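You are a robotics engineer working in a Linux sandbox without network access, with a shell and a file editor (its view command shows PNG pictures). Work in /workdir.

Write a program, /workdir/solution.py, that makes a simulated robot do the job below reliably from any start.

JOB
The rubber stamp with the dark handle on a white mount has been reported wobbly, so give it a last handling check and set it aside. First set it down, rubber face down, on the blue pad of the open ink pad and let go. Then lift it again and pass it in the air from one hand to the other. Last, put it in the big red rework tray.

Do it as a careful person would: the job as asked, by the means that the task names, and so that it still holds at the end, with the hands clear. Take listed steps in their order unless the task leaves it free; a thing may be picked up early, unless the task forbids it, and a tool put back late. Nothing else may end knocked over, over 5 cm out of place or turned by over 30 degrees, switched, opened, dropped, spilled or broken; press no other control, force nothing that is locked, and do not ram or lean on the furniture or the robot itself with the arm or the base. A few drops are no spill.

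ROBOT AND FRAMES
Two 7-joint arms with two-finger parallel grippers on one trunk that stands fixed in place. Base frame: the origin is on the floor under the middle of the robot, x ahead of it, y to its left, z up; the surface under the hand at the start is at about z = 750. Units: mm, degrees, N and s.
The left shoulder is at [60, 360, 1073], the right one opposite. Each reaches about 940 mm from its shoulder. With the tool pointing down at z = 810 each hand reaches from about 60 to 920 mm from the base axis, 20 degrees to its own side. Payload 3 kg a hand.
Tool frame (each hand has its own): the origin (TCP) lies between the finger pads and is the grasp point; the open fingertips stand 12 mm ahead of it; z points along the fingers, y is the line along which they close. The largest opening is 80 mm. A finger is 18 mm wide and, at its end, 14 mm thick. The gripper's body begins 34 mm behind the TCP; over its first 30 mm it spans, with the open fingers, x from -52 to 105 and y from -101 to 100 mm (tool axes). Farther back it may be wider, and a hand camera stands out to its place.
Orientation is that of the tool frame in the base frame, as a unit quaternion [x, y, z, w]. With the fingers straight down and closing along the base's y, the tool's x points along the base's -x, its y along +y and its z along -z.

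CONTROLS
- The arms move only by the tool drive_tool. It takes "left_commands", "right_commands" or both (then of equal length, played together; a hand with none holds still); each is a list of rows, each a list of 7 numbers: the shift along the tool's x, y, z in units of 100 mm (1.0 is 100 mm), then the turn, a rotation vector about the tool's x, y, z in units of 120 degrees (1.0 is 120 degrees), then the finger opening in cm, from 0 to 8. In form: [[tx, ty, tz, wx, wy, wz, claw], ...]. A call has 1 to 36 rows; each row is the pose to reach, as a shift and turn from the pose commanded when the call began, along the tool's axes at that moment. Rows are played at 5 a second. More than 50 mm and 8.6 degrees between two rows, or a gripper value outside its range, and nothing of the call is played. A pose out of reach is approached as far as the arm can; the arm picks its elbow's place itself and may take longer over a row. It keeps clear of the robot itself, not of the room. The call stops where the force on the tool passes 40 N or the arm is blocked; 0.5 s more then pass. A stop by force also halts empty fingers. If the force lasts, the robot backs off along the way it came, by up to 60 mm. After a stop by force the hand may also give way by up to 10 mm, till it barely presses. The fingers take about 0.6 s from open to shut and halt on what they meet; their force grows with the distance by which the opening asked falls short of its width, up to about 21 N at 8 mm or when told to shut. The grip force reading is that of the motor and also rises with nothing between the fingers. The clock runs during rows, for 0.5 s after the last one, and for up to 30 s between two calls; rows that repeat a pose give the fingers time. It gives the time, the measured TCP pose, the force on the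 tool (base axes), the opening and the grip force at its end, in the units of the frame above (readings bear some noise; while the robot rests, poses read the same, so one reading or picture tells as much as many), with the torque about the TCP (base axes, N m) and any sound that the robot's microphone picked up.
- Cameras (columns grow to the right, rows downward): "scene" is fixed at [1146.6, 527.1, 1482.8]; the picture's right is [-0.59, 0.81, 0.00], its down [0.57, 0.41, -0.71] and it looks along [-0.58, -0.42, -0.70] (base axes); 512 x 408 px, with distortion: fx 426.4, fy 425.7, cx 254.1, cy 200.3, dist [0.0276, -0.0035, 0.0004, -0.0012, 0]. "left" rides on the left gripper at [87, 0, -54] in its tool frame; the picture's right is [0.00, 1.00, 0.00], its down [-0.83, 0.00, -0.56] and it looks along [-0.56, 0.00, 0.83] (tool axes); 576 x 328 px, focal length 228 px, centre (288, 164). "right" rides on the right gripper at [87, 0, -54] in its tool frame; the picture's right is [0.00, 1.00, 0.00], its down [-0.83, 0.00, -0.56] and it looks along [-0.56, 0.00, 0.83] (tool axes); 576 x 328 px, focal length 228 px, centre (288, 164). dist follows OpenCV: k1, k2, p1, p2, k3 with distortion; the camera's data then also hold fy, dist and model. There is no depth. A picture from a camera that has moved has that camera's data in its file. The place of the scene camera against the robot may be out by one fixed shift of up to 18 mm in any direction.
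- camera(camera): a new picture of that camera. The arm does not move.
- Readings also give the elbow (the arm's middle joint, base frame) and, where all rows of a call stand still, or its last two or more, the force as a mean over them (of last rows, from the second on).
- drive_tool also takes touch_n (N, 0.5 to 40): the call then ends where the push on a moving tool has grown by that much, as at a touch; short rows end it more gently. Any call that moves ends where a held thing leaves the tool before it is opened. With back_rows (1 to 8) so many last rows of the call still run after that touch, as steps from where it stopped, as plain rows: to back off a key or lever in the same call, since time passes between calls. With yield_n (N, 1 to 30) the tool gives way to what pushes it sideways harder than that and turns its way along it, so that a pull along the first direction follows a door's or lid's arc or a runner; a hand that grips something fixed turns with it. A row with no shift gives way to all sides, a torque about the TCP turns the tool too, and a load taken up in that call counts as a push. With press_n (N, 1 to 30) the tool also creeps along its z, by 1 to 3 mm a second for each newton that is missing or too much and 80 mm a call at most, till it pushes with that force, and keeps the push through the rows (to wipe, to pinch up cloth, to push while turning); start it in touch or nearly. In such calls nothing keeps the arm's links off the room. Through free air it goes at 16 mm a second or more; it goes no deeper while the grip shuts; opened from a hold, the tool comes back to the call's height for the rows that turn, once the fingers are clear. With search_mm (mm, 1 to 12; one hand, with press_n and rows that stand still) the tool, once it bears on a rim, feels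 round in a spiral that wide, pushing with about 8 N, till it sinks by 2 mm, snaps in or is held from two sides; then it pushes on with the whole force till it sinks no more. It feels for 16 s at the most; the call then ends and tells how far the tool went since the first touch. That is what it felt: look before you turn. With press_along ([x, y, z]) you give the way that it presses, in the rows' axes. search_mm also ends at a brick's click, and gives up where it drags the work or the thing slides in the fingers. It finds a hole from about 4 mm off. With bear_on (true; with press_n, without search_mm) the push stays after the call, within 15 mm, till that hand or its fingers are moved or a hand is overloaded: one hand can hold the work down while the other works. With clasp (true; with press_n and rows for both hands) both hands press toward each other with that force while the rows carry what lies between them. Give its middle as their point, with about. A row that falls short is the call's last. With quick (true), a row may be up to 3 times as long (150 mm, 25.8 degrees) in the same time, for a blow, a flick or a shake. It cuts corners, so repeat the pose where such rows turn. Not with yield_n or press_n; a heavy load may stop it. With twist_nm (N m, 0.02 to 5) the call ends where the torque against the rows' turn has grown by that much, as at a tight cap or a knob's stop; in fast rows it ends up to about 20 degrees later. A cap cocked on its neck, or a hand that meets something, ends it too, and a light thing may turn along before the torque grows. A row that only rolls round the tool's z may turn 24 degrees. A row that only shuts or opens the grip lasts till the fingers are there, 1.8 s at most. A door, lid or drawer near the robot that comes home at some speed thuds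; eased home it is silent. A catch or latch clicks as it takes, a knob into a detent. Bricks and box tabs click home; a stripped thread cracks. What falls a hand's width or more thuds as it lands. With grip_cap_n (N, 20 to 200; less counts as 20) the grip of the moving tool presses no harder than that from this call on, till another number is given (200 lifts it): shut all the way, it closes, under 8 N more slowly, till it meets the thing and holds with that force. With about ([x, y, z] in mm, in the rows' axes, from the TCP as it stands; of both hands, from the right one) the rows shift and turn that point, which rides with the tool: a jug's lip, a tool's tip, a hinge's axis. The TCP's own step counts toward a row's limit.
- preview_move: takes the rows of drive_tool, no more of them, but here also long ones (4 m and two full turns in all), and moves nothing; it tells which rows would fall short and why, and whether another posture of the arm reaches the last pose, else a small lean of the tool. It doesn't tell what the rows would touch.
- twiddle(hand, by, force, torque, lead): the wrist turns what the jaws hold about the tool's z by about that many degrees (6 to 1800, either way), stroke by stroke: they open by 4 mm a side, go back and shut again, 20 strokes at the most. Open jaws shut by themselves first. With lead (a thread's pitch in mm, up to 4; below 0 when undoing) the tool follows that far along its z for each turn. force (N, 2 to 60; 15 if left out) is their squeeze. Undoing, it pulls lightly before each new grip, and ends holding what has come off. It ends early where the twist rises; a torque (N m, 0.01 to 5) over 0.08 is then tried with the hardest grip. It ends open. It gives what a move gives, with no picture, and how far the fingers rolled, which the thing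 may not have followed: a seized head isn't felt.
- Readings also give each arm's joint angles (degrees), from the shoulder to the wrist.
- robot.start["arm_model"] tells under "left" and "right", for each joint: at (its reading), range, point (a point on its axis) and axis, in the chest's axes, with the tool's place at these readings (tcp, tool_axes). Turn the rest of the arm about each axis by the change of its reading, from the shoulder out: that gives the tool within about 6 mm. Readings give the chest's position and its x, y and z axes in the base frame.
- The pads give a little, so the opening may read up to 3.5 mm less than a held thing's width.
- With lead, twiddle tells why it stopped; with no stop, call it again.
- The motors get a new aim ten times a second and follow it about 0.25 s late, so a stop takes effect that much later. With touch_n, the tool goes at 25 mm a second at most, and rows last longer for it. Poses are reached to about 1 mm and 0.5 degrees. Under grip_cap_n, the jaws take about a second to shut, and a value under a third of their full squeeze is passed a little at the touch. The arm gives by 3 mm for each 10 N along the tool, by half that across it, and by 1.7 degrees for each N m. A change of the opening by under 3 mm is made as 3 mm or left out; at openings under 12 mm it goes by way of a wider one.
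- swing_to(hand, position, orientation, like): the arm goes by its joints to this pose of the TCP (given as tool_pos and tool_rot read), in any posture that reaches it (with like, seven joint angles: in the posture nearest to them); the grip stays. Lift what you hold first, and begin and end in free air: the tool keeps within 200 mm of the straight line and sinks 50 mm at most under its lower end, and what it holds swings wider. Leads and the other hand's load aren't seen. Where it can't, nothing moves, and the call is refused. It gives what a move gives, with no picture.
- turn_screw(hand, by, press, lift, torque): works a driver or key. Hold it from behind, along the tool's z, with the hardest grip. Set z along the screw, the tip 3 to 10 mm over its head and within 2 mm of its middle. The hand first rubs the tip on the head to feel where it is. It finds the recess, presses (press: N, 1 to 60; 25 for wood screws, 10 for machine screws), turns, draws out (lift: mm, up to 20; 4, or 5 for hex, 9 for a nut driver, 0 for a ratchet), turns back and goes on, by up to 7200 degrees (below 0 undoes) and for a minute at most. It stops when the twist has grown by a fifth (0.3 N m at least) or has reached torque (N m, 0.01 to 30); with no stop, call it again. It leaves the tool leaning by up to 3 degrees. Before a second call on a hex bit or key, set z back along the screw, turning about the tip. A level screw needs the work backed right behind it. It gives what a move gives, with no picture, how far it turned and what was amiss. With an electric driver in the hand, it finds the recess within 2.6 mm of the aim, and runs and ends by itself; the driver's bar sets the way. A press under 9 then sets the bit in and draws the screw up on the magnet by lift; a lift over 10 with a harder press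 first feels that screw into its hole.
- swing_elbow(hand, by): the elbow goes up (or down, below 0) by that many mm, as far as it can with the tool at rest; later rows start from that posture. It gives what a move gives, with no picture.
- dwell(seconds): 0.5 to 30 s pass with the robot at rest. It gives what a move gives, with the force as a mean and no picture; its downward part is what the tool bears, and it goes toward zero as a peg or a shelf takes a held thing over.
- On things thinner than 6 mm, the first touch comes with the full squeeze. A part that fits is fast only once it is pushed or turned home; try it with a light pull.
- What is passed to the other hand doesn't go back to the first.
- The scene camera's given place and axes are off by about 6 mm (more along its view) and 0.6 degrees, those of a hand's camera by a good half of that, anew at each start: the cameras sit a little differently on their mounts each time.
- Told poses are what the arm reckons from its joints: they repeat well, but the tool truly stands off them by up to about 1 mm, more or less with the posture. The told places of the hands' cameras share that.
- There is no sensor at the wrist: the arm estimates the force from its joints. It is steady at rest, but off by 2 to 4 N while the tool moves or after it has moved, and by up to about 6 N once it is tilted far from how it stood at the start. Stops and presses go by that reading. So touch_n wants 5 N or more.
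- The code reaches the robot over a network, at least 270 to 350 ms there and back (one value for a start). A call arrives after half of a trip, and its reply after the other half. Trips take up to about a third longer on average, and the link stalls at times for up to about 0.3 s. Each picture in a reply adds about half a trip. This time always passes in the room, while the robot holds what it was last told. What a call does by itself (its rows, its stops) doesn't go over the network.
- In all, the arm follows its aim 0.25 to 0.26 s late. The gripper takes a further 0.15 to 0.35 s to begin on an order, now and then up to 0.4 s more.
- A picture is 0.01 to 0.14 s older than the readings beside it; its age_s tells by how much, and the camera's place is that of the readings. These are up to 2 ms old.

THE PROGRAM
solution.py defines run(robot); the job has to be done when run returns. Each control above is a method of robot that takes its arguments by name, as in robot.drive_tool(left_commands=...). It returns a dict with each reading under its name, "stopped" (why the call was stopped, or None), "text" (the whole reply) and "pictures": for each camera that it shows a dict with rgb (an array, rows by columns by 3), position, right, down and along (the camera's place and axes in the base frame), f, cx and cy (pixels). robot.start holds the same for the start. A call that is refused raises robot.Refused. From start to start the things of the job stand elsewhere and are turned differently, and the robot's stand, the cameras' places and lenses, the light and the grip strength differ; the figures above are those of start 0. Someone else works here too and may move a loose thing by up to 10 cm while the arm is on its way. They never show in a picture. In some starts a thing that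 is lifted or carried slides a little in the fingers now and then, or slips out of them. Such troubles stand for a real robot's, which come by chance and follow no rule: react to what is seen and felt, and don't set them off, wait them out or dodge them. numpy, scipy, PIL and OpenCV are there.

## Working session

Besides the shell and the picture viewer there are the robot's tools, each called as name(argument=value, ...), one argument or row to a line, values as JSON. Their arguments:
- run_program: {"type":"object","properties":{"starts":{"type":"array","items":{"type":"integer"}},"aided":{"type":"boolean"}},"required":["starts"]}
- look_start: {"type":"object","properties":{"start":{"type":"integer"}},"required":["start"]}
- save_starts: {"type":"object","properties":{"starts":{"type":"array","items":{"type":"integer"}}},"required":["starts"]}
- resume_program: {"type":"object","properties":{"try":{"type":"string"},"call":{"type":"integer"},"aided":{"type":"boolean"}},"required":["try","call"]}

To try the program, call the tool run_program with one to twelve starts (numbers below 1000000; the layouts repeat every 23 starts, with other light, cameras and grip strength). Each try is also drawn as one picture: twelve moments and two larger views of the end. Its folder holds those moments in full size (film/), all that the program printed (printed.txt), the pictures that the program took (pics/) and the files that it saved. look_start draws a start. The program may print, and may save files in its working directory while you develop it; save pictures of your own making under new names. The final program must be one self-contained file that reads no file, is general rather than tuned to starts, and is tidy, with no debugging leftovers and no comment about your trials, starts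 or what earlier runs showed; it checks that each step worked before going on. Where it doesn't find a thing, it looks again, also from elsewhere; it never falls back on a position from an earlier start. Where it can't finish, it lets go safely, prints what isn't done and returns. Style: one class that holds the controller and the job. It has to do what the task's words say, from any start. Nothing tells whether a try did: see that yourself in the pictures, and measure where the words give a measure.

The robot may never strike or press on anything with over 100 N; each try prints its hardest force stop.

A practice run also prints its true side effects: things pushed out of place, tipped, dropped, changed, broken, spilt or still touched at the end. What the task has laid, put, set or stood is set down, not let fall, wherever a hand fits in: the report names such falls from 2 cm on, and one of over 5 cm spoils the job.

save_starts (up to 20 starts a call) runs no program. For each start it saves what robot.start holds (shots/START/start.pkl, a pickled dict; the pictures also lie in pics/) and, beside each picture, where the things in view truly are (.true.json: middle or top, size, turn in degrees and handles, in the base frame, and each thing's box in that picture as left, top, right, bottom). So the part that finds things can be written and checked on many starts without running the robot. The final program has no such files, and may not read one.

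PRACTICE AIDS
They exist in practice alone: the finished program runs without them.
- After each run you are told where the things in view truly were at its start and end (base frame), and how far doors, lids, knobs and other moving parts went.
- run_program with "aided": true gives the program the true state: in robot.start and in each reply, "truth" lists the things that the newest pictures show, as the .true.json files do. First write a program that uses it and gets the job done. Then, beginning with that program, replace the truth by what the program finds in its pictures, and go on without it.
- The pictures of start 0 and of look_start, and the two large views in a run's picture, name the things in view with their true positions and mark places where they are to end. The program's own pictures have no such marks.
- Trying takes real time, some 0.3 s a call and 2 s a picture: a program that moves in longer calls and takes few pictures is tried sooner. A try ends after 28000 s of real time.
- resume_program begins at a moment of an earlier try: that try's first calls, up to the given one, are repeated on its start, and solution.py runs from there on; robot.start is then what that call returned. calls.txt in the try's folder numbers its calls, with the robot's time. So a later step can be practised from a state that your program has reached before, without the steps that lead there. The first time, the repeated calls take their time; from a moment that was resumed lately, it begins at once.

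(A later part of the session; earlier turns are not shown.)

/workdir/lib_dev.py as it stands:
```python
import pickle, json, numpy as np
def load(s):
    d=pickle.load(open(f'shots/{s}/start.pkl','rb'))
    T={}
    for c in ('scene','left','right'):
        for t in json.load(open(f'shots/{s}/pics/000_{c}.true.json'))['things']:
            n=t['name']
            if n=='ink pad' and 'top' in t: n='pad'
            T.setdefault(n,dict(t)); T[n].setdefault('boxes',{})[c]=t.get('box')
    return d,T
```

View /workdir/pics/m_scene0.png

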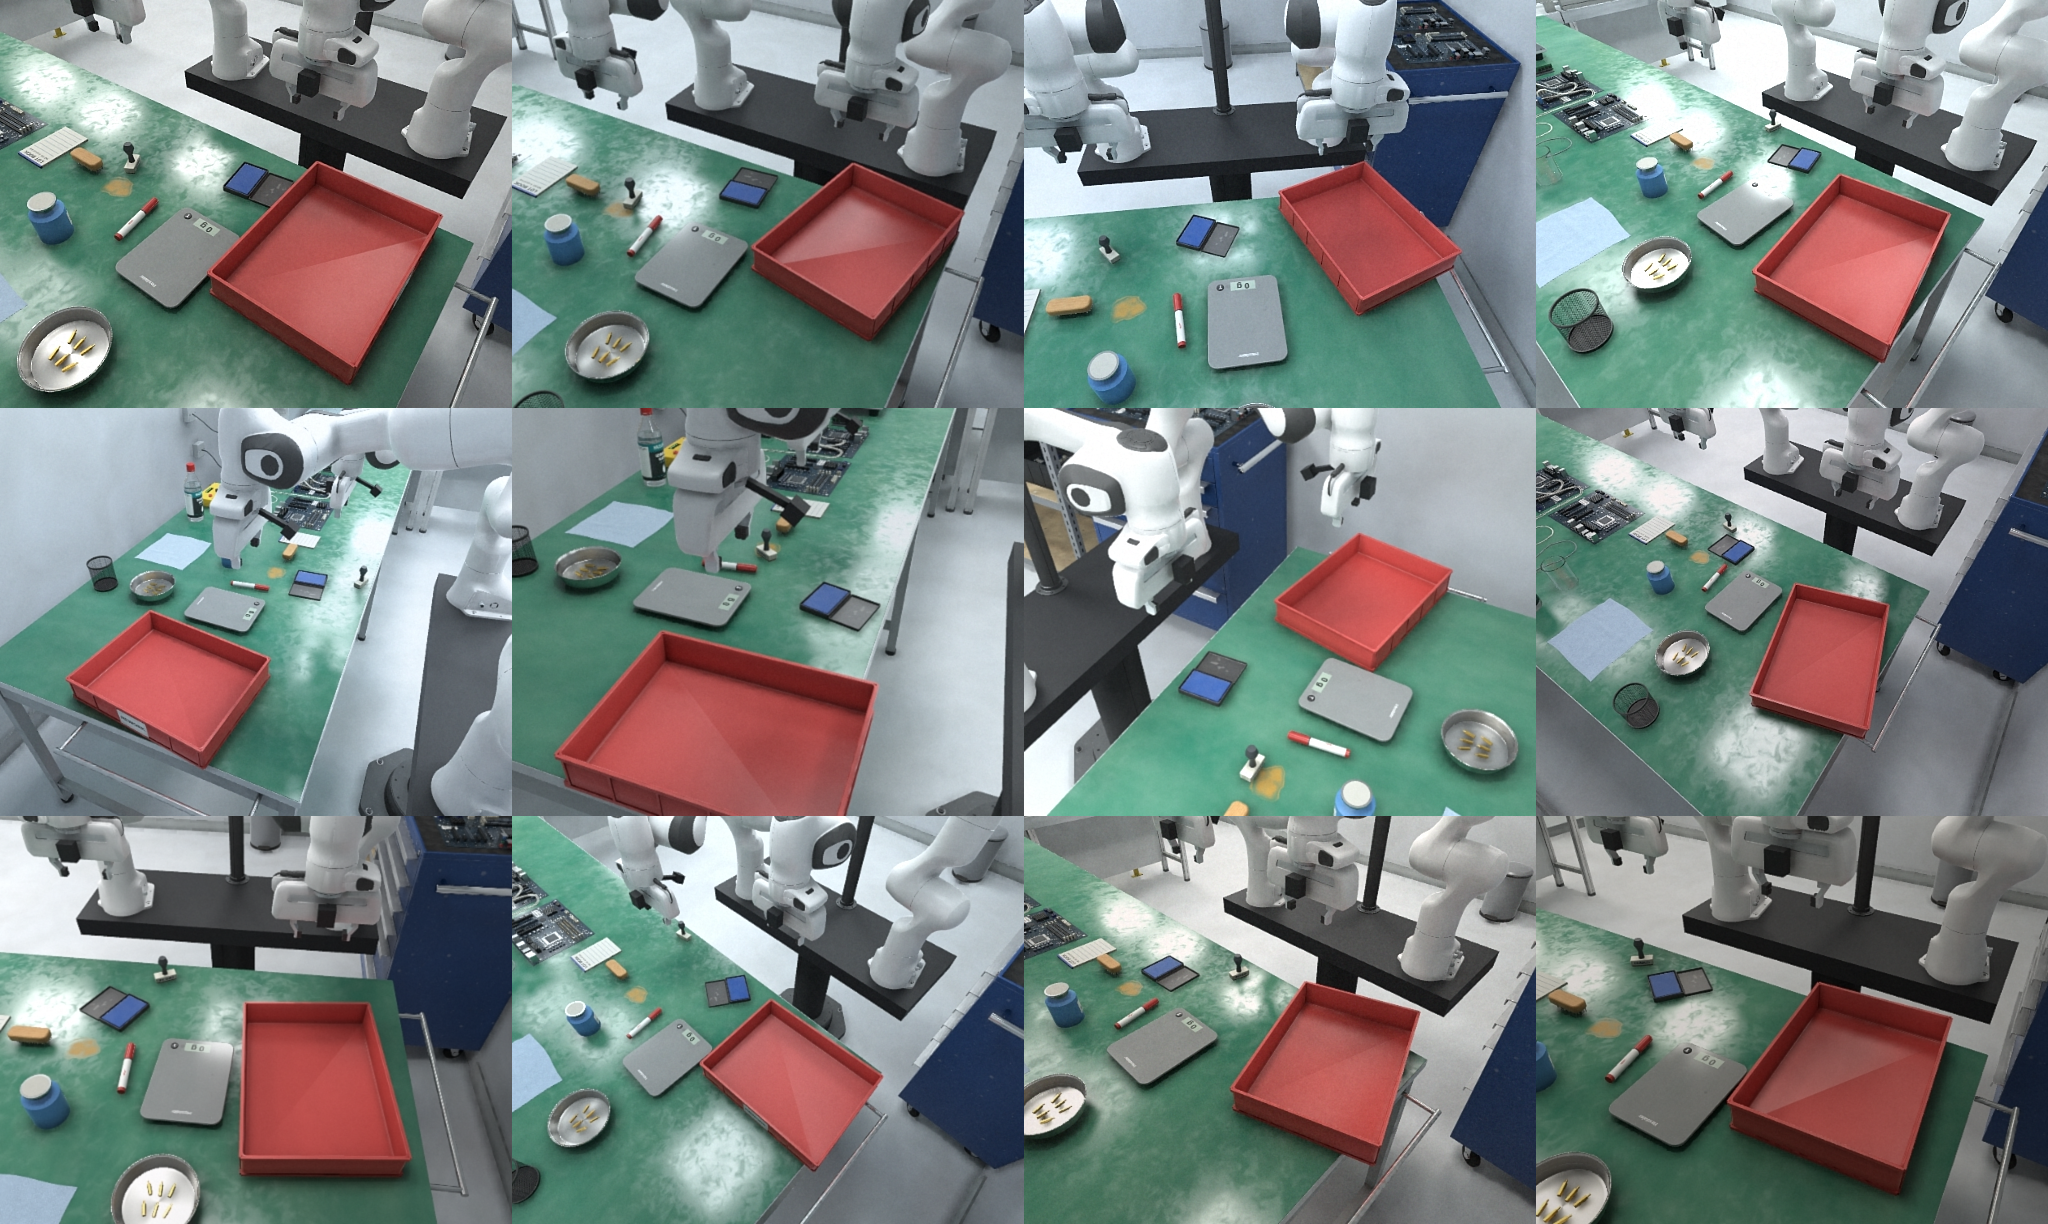

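View /workdir/pics/m_scene1.png

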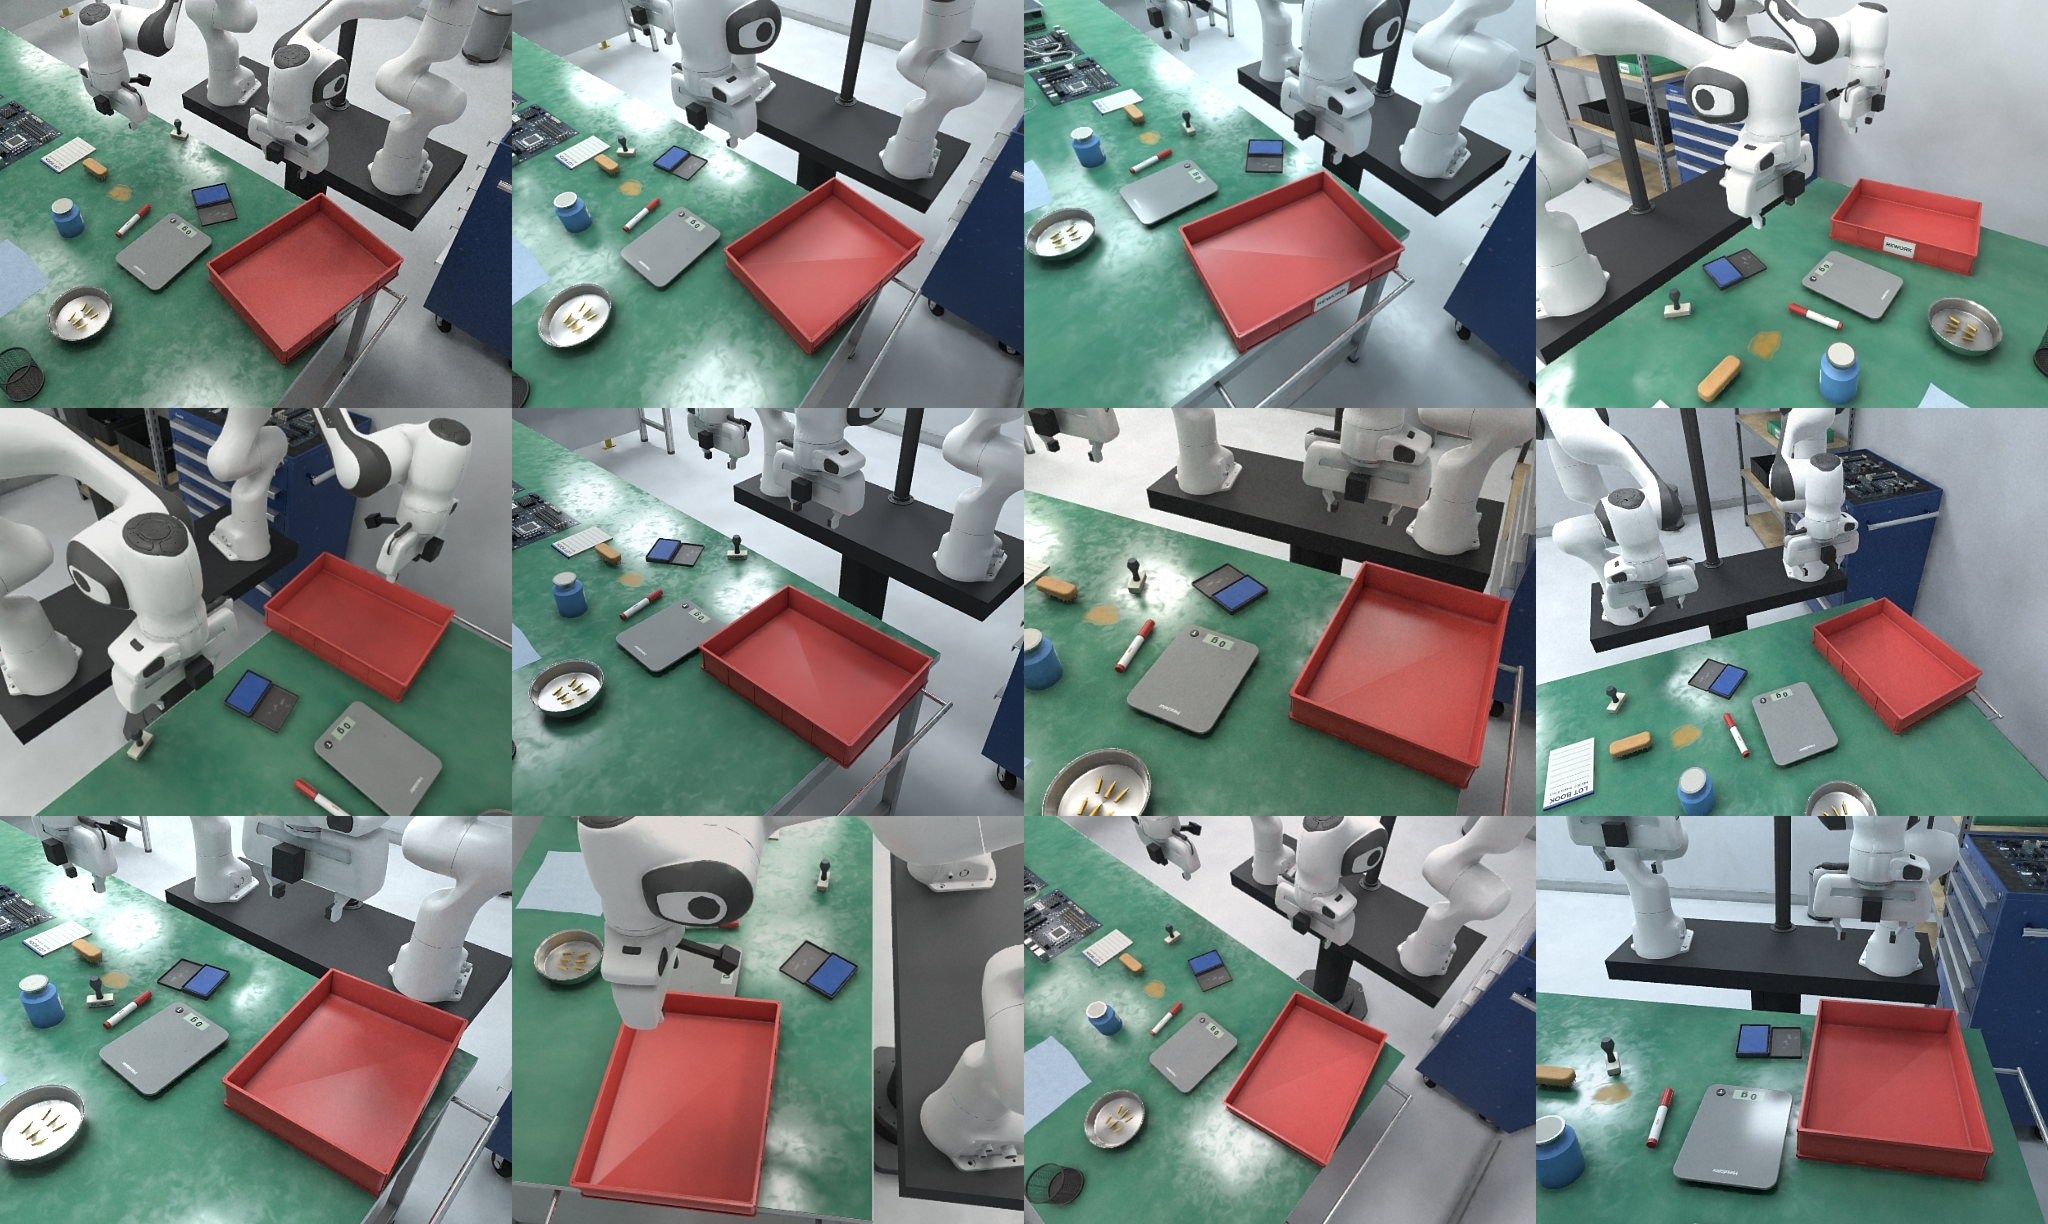

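```bash
cd /workdir; python3 -c "
from PIL import Image
from lib_dev import *
W=Image.new('RGB',(576*3,328*4))
for i in range(12):
    W.paste(Image.open(f'shots/{i}/pics/000_right.png'),(576*(i%3),328*(i//3)))
W.save(f'pics/m_right0.png')
W=Image.new('RGB',(240*8,240*5))
k=0
for s in range(40):
    d,T=load(s)
    for c in ('scene','right'):
        b=T['rubber stamp']['boxes'].get(c)
        if b and k<40:
            cx,cy=(b[0]+b[2])//2,(b[1]+b[3])//2
            im=Image.fromarray(d['pictures'][c]['rgb']).crop((cx-30,cy-30,cx+30,cy+30)).resize((240,240),Image.BICUBIC)
            W.paste(im,(240*(k%8),240*(k//8)));k+=1
W.save('pics/m_stamp.png')
"
```

```text
(no output)
```

View /workdir/pics/m_right0.png

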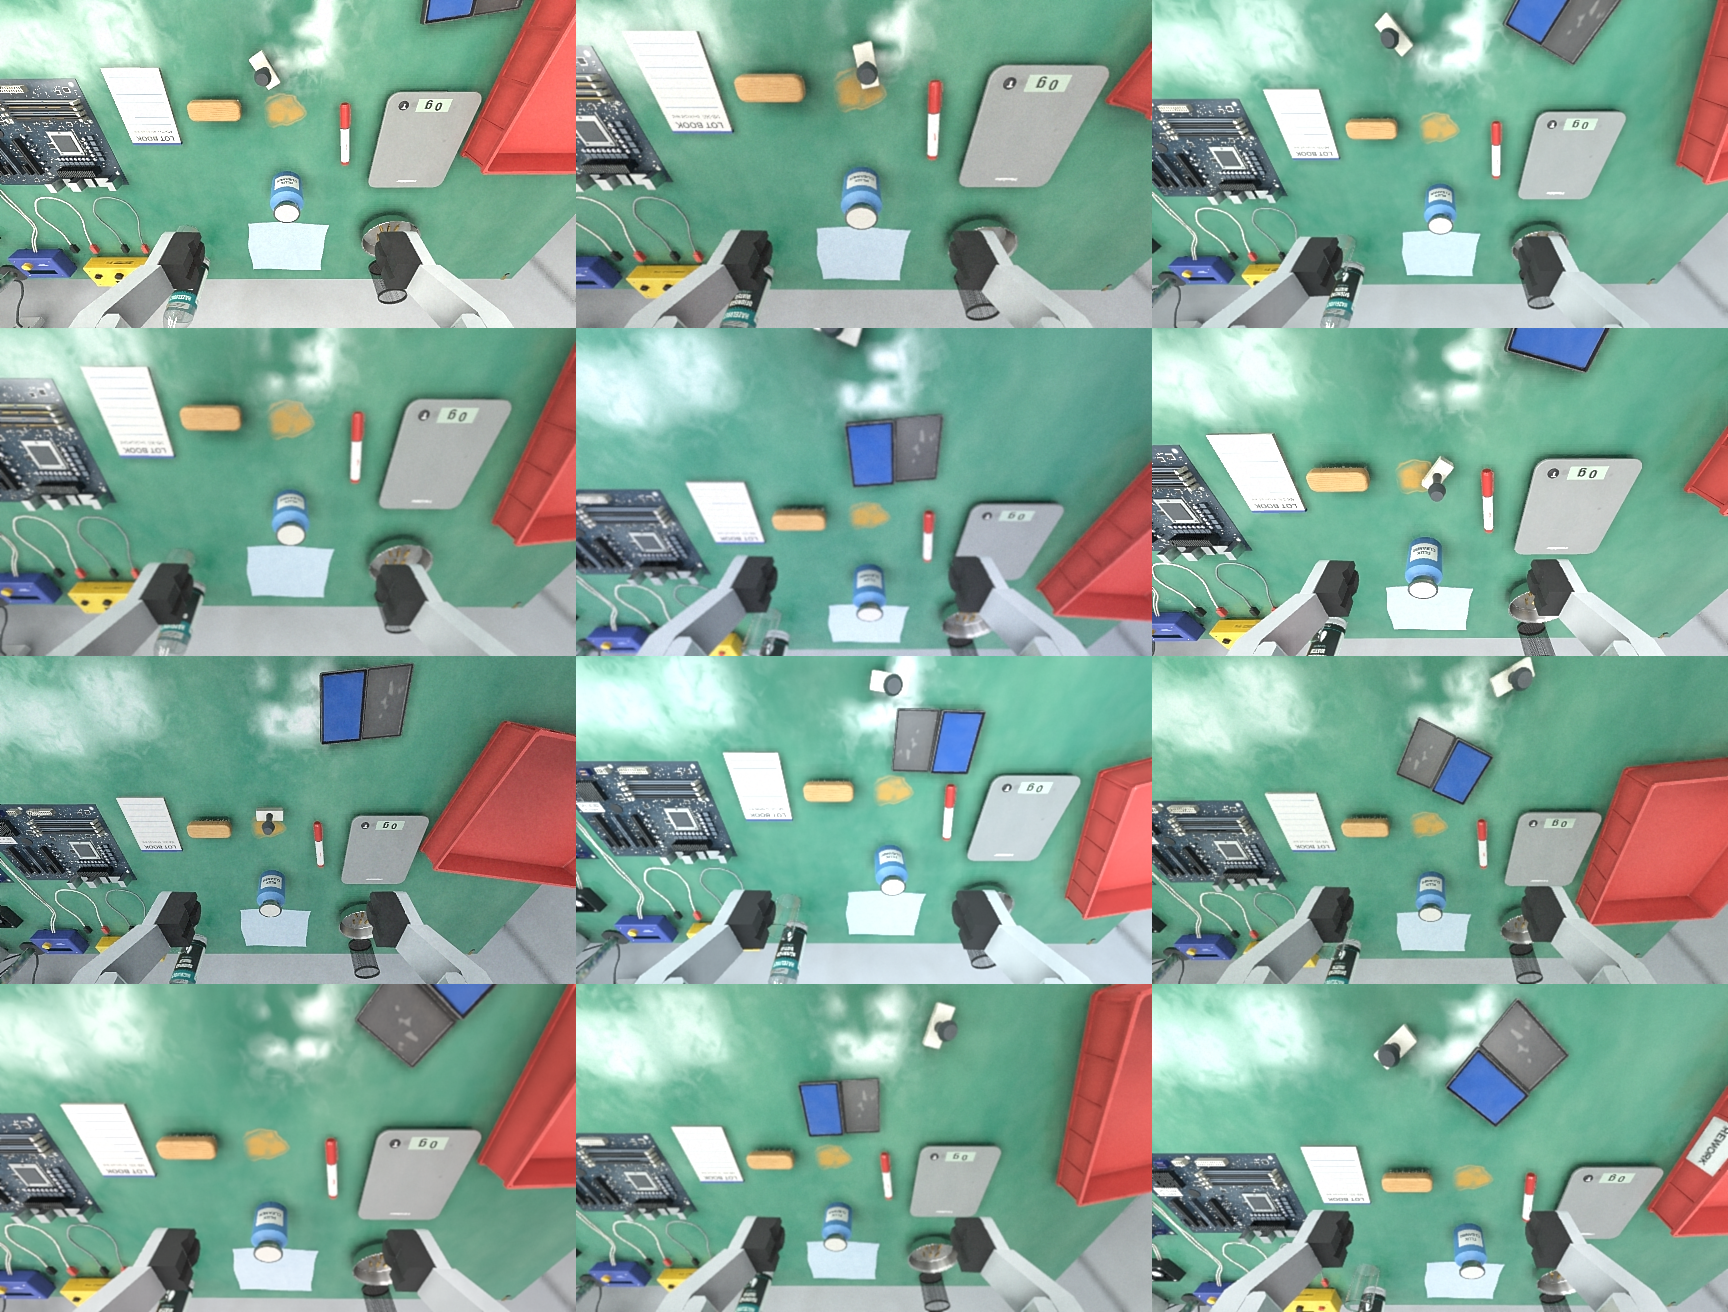

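View /workdir/pics/m_stamp.png

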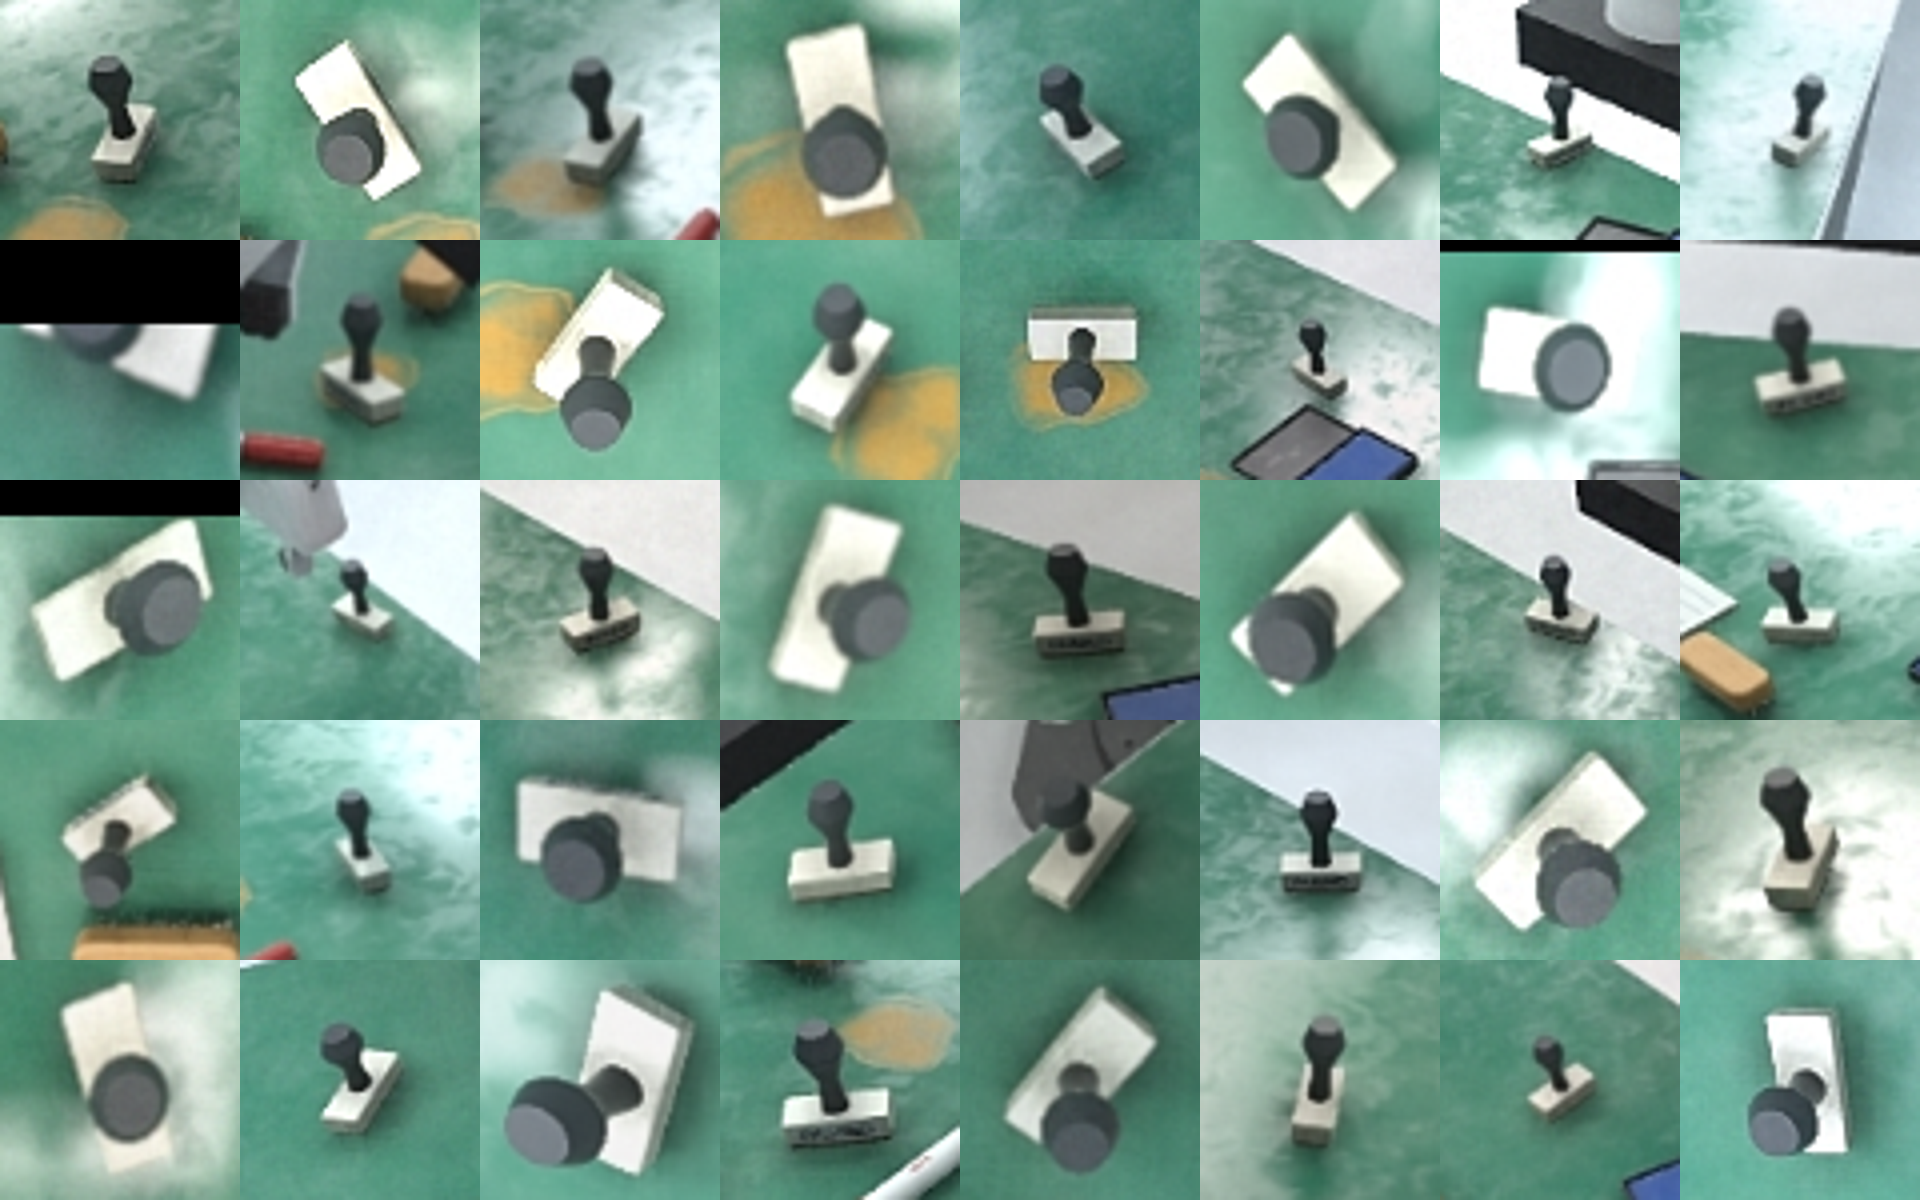

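```bash
cd /workdir; cat > solution.py <<'E'
import numpy as np, pickle
from scipy.spatial.transform import Rotation as Rot
def down(yaw):
    return Rot.from_euler('z',yaw,degrees=True).as_matrix()@np.diag([-1.,1,-1])
def rx(a): return Rot.from_euler('x',a,degrees=True).as_matrix()
def ry(a): return Rot.from_euler('y',a,degrees=True).as_matrix()
class J:
    def __init__(s,r):
        s.r=r; s.st=r.start; s.claw={'left':8,'right':8}; s.log=[]
    def pose(s,h):
        return np.array(s.st[h+'_tool_pos']),Rot.from_quat(s.st[h+'_tool_rot']).as_matrix()
    def move(s,goals,step=40,**kw):
        n=1;D={}
        for h,(p,R) in goals.items():
            p0,R0=s.pose(h)
            d=R0.T@(np.array(p)-p0); w=Rot.from_matrix(R0.T@R).as_rotvec(degrees=True)
            D[h]=(d,w); n=max(n,int(np.ceil(np.linalg.norm(d)/step)),int(np.ceil(np.linalg.norm(w)/8)))
        a={h+'_commands':[[*(d*k/n/100),*(w*k/n/120),s.claw[h]] for k in range(1,n+1)] for h,(d,w) in D.items()}
        s.st=s.r.drive_tool(**a,**kw)
        print('move',{h:(np.round(s.pose(h)[0]-goals[h][0],1).tolist(),s.st[h+'_joint angles'],s.st[h+'_wrist_force']) for h in goals},s.st['stopped'],s.st['time_s'],list(s.st.get('pictures',{})))
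    def grip(s,h,c):
        s.claw[h]=c
        s.st=s.r.drive_tool(**{h+'_commands':[[0,0,0,0,0,0,c]]*2})
        print('grip',h,s.st[h+'_grip_width'],s.st[h+'_finger_force'],s.st['time_s'])
    def snap(s,tag,*cams):
        for c in cams:
            o=s.r.camera(camera=c)
            s.log.append((tag,c,o))
def run(robot):
    j=J(robot)
    T=robot.start['truth']
    if isinstance(T,dict): print(T.keys()); T=T.get('things',T)
    st=[t for t in T if t['name']=='rubber stamp'][0]
    pad=[t for t in T if t['name']=='ink pad' and 'top' in t][0]
    tray=[t for t in T if t['name']=='rework tray'][0]
    c=np.array(st['centre']); c[2]=750
    wrap=lambda a:(a+90)%180-90
    yaw=wrap(st['yaw']+90)
    R=down(yaw)
    for dx,z in ((0,200),(30,130),(0,100)):
        j.move({'right':(c+[0,0,z]+R[:,0]*dx,R)}); j.snap('near','right')
    print(j.st['text'])
    j.move({'right':(c+[0,0,62],R)}); j.snap('at','right')
    j.grip('right',0); j.snap('held','right')
    j.move({'right':(c+[0,0,130],R)}); j.snap('held','right')
    R=down(wrap(pad['yaw']+90)); p=np.array(pad['top'])
    j.move({'right':(p+[0,0,120],R)}); j.snap('overpad','right')
    j.move({'right':(p+[0,0,70],R)})
    j.move({'right':(p+[0,0,55],R)},step=3,touch_n=5); j.snap('onpad','right')
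    print(j.st['text'])
    j.grip('right',8); j.snap('onpad','right')
    j.move({'right':(p+[0,0,130],R)}); j.snap('onpad','right','scene')
    j.move({'right':(p+[0,0,62],R)})
    j.grip('right',0)
    j.move({'right':(p+[0,0,200],R)})
    RR=rx(45)@down(90); RL=rx(-45)@down(-90)
    H=np.array([550,-20,980.]); M=H+RR[:,2]*51
    j.move({'right':(H,RR),'left':(M-RL[:,2]*150,RL)}); j.snap('ho','right','left','scene')
    j.move({'left':(M-RL[:,2]*60,RL)}); j.snap('ho','right','left','scene')
    j.move({'left':(M-RL[:,2]*4,RL)},step=15,touch_n=8); j.snap('ho','right','left','scene')
    j.grip('left',0); print(j.st['text']); j.grip('right',8)
    j.move({'right':(H-RR[:,2]*60,RR)},step=20);j.snap('ho2','right','left','scene')
    j.move({'right':(H-RR[:,2]*200,RR)});j.snap('ho2','right','left','scene')
    t=np.array(tray['centre']); t[2]=757
    R=down(-30)
    j.move({'left':(t+[0,0,150],R)});j.snap('tray','left')
    j.move({'left':(t+[0,0,30],R)});j.snap('tray','left')
    j.move({'left':(t+[0,0,5],R)},step=3,touch_n=5);j.snap('tray','left')
    j.grip('left',8)
    j.move({'left':(t+[0,0,150],R)});j.snap('tray','left','scene')
    pickle.dump(j.log,open('log.pkl','wb'))
E
```

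```text
(no output)
```

run_program(
  starts=[0],
  aided=true,
)

```text
start 0: the program ran to its end; ended at 65 s after 57 calls; force stops 0; side effects: stamp was dropped, not set down; rubber stamp was let fall 8 cm into its place; picture: runs/003_start0/film.png
truly, at the start (base frame, mm): rubber stamp middle [634.0, -235.0, 787.0], turned -149.0 degrees; ink pad top [509.0, 40.0, 764.0], turned 8.0 degrees; rework tray middle [610.0, 330.0, 785.0], turned 180.0 degrees; ink pad middle [504.0, 76.0, 758.0], turned 8.0 degrees; bench brush middle [700.0, -330.0, 767.0], turned -90.0 degrees; parts scale tare button middle [694.0, 15.0, 769.0], slid to -0.0 (shut 0.0, open 2.0); marker pen middle [760.0, -80.0, 759.0], turned -172.0 degrees; parts scale middle [780.0, 70.0, 759.0], turned -90.0 degrees; flux cleaner wick pot middle [890.0, -200.0, 799.0], turned 180.0 degrees
truly, at the end (base frame, mm): rubber stamp middle [565.0, -39.0, 763.0], turned -177.0 degrees; ink pad top [509.0, 40.0, 764.0], turned 8.0 degrees; rework tray middle [610.0, 330.0, 785.0], turned 180.0 degrees; ink pad middle [504.0, 76.0, 758.0], turned 8.0 degrees; parts scale middle [780.0, 70.0, 759.0], turned -90.0 degrees; parts scale tare button middle [694.0, 15.0, 769.0], slid to -0.0 (shut 0.0, open 2.0); bench brush middle [700.0, -330.0, 767.0], turned -90.0 degrees; marker pen middle [760.0, -80.0, 759.0], turned -172.0 degrees
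truly, parts that move: parts scale tare button slides from 0 (shut) to 2 (open) mm: -0 at the start, -0 to -0 on the way, -0 at the end
0.9, 116.2, 12.2, 41.8, 115.6], [1.3, 0.4, -0.1])} None 21.8 []
move {'right': ([0.0, 1.4, 0.5], [59.7, 31.8, -17.9, 115.0, 15.8, 35.7, 113.3], [0.3, 0.3, 0.1])} None 23.9 []
grip right 0.0 16.4 26.2
move {'right': ([-0.1, -0.8, 0.6], [62.6, 16.9, -22.1, 114.1, 8.1, 50.4, 118.2], [0.6, -0.4, -1.1])} None 27.8 []
move {'right': ([0.6, -0.2, -1.2], [5.5, 11.4, 23.4, 125.6, 63.7, 39.5, -112.1], [3.2, 3.6, -2.8]), 'left': ([0.4, 0.7, 0.6], [28.8, -2.2, -13.2, 130.5, 56.8, 53.6, -110.5], [1.1, 0.8, 2.4])} None 33.0 []
move {'left': ([-0.3, -0.5, -0.9], [32.3, 7.3, -8.6, 128.4, 66.8, 45.8, -115.8], [2.0, -0.6, 2.5])} None 36.0 []
move {'left': ([-0.3, 0.0, 0.6], [33.8, 14.1, -5.6, 125.0, 72.3, 42.3, -119.1], [0.1, 0.5, 1.1])} None 40.4 []
grip left 0.0 16.3 44.1
time_s: 44.1
left_tool_pos: [549.8, 19.1, 947.5]
left_tool_rot: [0.656, 0.651, -0.271, 0.269]
left_wrist_force: [0.2, 0.4, 1.0]
left_mean force: [0.16, 0.38, 0.99]
left_ft_torque: [-0.01, 0.18, -0.06]
left_grip_width: 0.0
left_finger_force: 16.3
left_joint angles: [33.8, 14.0, -5.6, 125.0, 72.3, 42.3, -119.1]
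left_elbow: [194.2, 280.0, 1360.1]
right_tool_pos: [550.6, -20.3, 978.8]
right_tool_rot: [-0.651, 0.654, 0.275, 0.269]
right_wrist_force: [1.9, 3.5, -1.9]
right_mean force: [1.92, 3.51, -1.92]
right_ft_torque: [-0.18, 0.03, 0.19]
right_grip_width: 0.0
right_finger_force: 16.5
right_joint angles: [5.5, 11.4, 23.5, 125.7, 63.8, 39.4, -112.0]
right_elbow: [193.1, -313.9, 1367.9]
left joints allow a turn about the tool's z of: [90.0, -240.0]
chest position: [0.0, -0.1, 1073.0]
chest axes: [[1.0, 0.0, 0.0], [0.0, 1.0, 0.0], [0.0, 0.0, 1.0]]
grip right 79.9 0.0 45.9
move {'right': ([0.1, 0.7, 0.3], [2.4, 3.6, 21.0, 128.1, 60.4, 46.6, -109.5], [1.3, 2.8, -2.0])} None 47.5 []
move {'right': ([-0.4, 0.0, -0.5], [-4.2, -8.8, 13.2, 127.4, 53.0, 64.8, -106.8], [1.1, 3.6, -1.7])} None 50.6 []
move {'left': ([-1.2, 0.2, 0.0], [36.9, 16.7, -33.9, 126.8, 14.5, 40.0, -36.8], [0.6, -0.8, 1.7])} None 54.9 []
move {'left': ([0.3, -0.1, -0.2], [29.7, 32.7, -24.3, 124.5, 28.1, 28.0, -46.2], [1.3, -1.2, 1.1])} None 57.0 []
move {'left': ([-0.1, -0.3, 5.0], [28.0, 35.3, -22.2, 123.7, 29.6, 26.1, -47.3], [0.7, -0.7, 1.6])} stopped in row 9 (left hand): the force on the tool changed by as much as was asked; the commanded pose now lies on the row's line, as far along as the tool got 60.2 []
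grip left 79.9 0.0 62.5
move {'left': ([-0.8, 0.0, -1.1], [35.9, 16.6, -32.8, 126.9, 13.9, 39.8, -36.5], [0.4, -1.2, 0.8])} None 64.1 []
```

```bash
cd /workdir; ls runs/003_start0 runs/003_start0/pics | head -70 | tr '\n' ' '; head -c 5000 runs/003_start0/printed.txt | grep -E "^(move|grip)"; head -20 runs/003_start0/calls.txt | cut -c1-200
```

```text
runs/003_start0: calls.txt film film.png log.pkl pics printed.txt solution.py  runs/003_start0/pics: 000_left.json 000_left.png 000_right.json 000_right.png 000_scene.json 000_scene.png 002_right.json 002_right.png 004_right.json 004_right.png 007_right.json 007_right.png 009_right.json 009_right.png 011_right.json 011_right.png 014_right.json 014_right.png 016_right.json 016_right.png 020_right.json 020_right.png 022_right.json 022_right.png 024_right.json 024_right.png 025_scene.json 025_scene.png 032_right.json 032_right.png 033_left.json 033_left.png 034_scene.json 034_scene.png 036_right.json 036_right.png 037_left.json 037_left.png 038_scene.json 038_scene.png 040_right.json 040_right.png 041_left.json 041_left.png 042_scene.json 042_scene.png 047_right.json 047_right.png 048_left.json 048_left.png 049_scene.json 049_scene.png 051_right.json 051_right.png 052_left.json 052_left.png 053_scene.json 053_scene.png 055_left.json 055_left.png move {'right': ([0.0, 0.2, 0.3], [13.4, 15.0, -1.2, 117.8, 0.4, 47.2, 71.0], [1.3, 1.6, -0.2])} None 2.3 []
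move {'right': ([0.1, -0.5, 0.5], [15.4, 20.8, -0.4, 121.3, 0.2, 37.7, 73.9], [0.1, -0.4, -0.3])} None 4.0 []
move {'right': ([0.2, 0.8, -0.3], [13.2, 25.7, -0.9, 119.0, 0.8, 35.6, 70.7], [0.7, 0.4, -0.2])} None 5.7 []
move {'right': ([0.1, -1.5, 0.5], [13.1, 30.2, -1.0, 118.5, 0.9, 31.6, 70.5], [1.3, -0.4, -0.2])} None 7.1 []
grip right 25.7 20.9 9.5
move {'right': ([-0.4, 0.6, -0.8], [13.9, 22.0, -1.5, 119.6, 0.5, 38.1, 71.1], [0.5, 0.8, -1.3])} None 11.4 []
move {'right': ([41.5, -89.7, -0.5], [31.7, 20.7, 0.6, 120.8, -0.6, 38.5, 107.5], [0.9, 0.0, -1.2])} stopped in row 6 (right hand): the held thing left the tool; the commanded pose is now the measured one 13.7 []
move {'right': ([0.8, -0.3, 0.7], [51.0, 29.5, -9.3, 115.8, 7.4, 35.1, 118.9], [0.8, -0.7, -0.6])} None 15.7 []
move {'right': ([-0.6, 0.2, -0.5], [59.3, 32.6, -17.5, 115.1, 17.2, 34.9, 112.2], [0.8, 0.0, -0.2])} None 17.8 []
grip right 79.9 0.0 20.1
move {'right': ([-0.7, -0.9, -0.5], [62.0, 23.7, -20.9, 116.2, 12.2, 41.8, 115.6], [1.3, 0.4, -0.1])} None 21.8 []
move {'right': ([0.0, 1.4, 0.5], [59.7, 31.8, -17.9, 115.0, 15.8, 35.7, 113.3], [0.3, 0.3, 0.1])} None 23.9 []
grip right 0.0 16.4 26.2
move {'right': ([-0.1, -0.8, 0.6], [62.6, 16.9, -22.1, 114.1, 8.1, 50.4, 118.2], [0.6, -0.4, -1.1])} None 27.8 []
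move {'right': ([0.6, -0.2, -1.2], [5.5, 11.4, 23.4, 125.6, 63.7, 39.5, -112.1], [3.2, 3.6, -2.8]), 'left': ([0.4, 0.7, 0.6], [28.8, -2.2, -13.2, 130.5, 56.8, 53.6, -110.5], [1.1, 0.8, 2.4])} None 33.0 []
move {'left': ([-0.3, -0.5, -0.9], [32.3, 7.3, -8.6, 128.4, 66.8, 45.8, -115.8], [2.0, -0.6, 2.5])} None 36.0 []
move {'left': ([-0.3, 0.0, 0.6], [33.8, 14.1, -5.6, 125.0, 72.3, 42.3, -119.1], [0.1, 0.5, 1.1])} None 40.4 []
grip left 0.0 16.3 44.1
grip right 79.9 0.0 45.9
move {'right': ([0.1, 0.7, 0.3], [2.4, 3.6, 21.0, 128.1, 60.4, 46.6, -109.5], [1.3, 2.8, -2.0])} None 47.5 []
move {'right': ([-0.4, 0.0, -0.5], [-4.2, -8.8, 13.2, 127.4, 53.0, 64.8, -106.8], [1.1, 3.6, -1.7])} None 50.6 []
move {'left': ([-1.2, 0.2, 0.0], [36.9, 16.7, -33.9, 126.8, 14.5, 40.0, -36.8], [0.6, -0.8, 1.7])} None 54.9 []
move {'left': ([0.3, -0.1, -0.2], [29.7, 32.7, -24.3, 124.5, 28.1, 28.0, -46.2], [1.3, -1.2, 1.1])} None 57.0 []
move {'left': ([-0.1, -0.3, 5.0], [28.0, 35.3, -22.2, 123.7, 29.6, 26.1, -47.3], [0.7, -0.7, 1.6])} stopped in row 9 (left hand): the force on the tool changed by as much as was asked; the commanded pose now lies on the row's line, as far along as the tool got 60.2 
1 2.3 s drive_tool
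2 2.6 s camera
3 4.0 s drive_tool
4 4.3 s camera
5 5.7 s drive_tool
6 6.0 s camera
7 7.1 s drive_tool
8 7.5 s camera
9 9.5 s drive_tool
10 9.8 s camera
11 11.4 s drive_tool
12 11.7 s camera
13 13.7 s drive_tool
14 14.0 s camera
15 15.7 s drive_tool
16 17.8 s drive_tool
17 18.1 s camera
18 20.1 s drive_tool
19 20.4 s camera
20 21.8 s drive_tool
```

View /workdir/runs/003_start0/film.png

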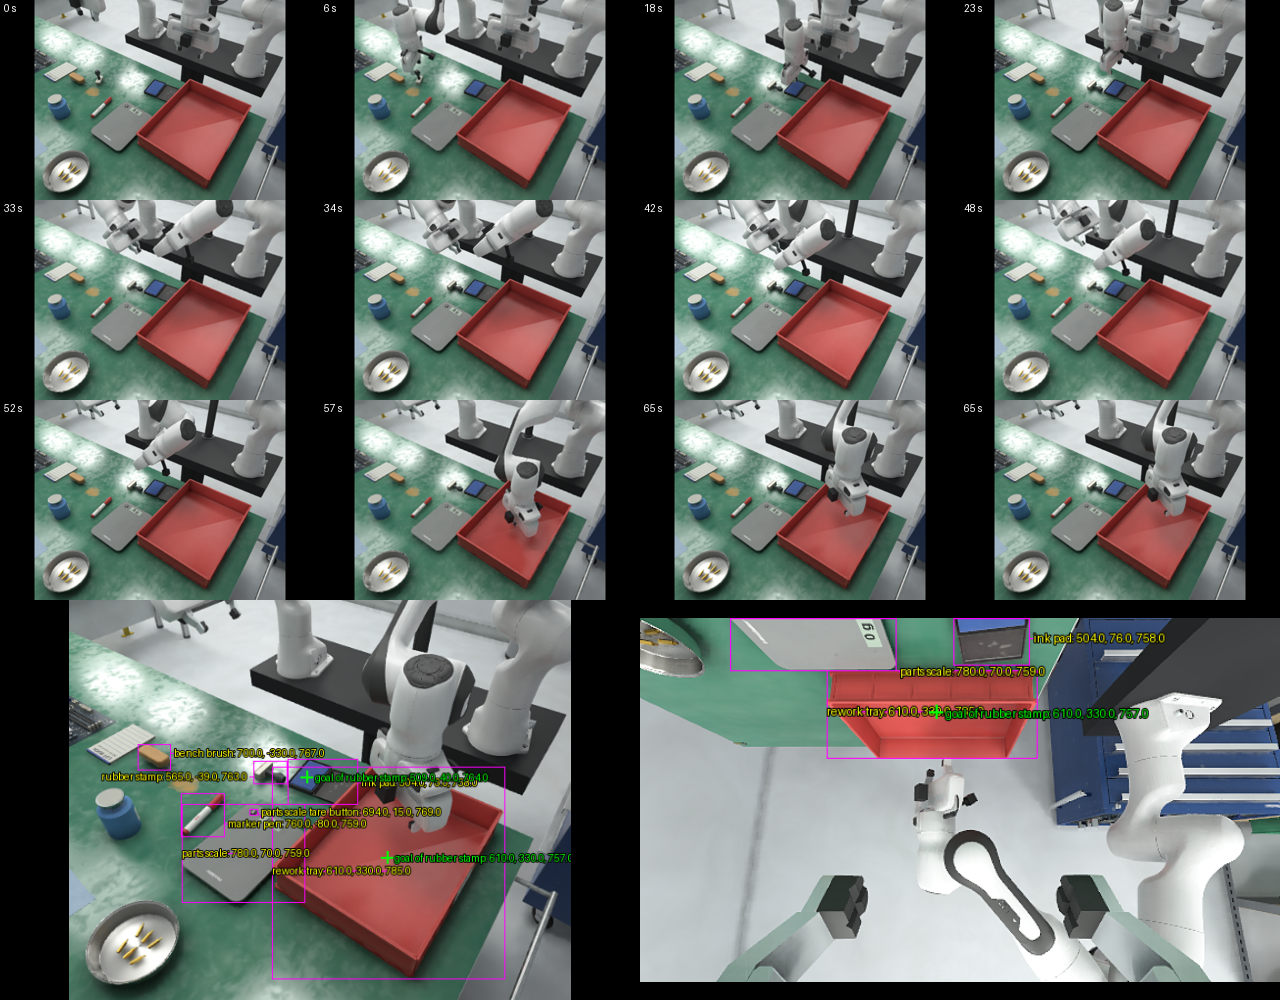

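```bash
cd /workdir; cat > mont.py <<'E'
import sys
from PIL import Image, ImageDraw
def mont(files,out,cols=3,scale=1.0,crop=None):
    ims=[]
    for f in files:
        im=Image.open(f).convert('RGB') if isinstance(f,str) else Image.fromarray(f)
        if crop: im=im.crop(crop)
        im=im.resize((int(im.width*scale),int(im.height*scale)),Image.BICUBIC)
        if isinstance(f,str): ImageDraw.Draw(im).text((3,3),'/'.join(f.split('/')[-3::2]),fill=(255,255,0))
        ims.append(im)
    w=max(i.width for i in ims);h=max(i.height for i in ims)
    W=Image.new('RGB',(w*cols,h*((len(ims)+cols-1)//cols)))
    for k,i in enumerate(ims): W.paste(i,(w*(k%cols),h*(k//cols)))
    W.save(out)
if __name__=='__main__':
    mont(sys.argv[3:],sys.argv[1],int(sys.argv[2]))
E
python3 mont.py pics/a.png 3 runs/003_start0/pics/0{02,04,07,09,11,14,16,24}_right.png runs/003_start0/pics/033_left.png
```

```text
(no output)
```

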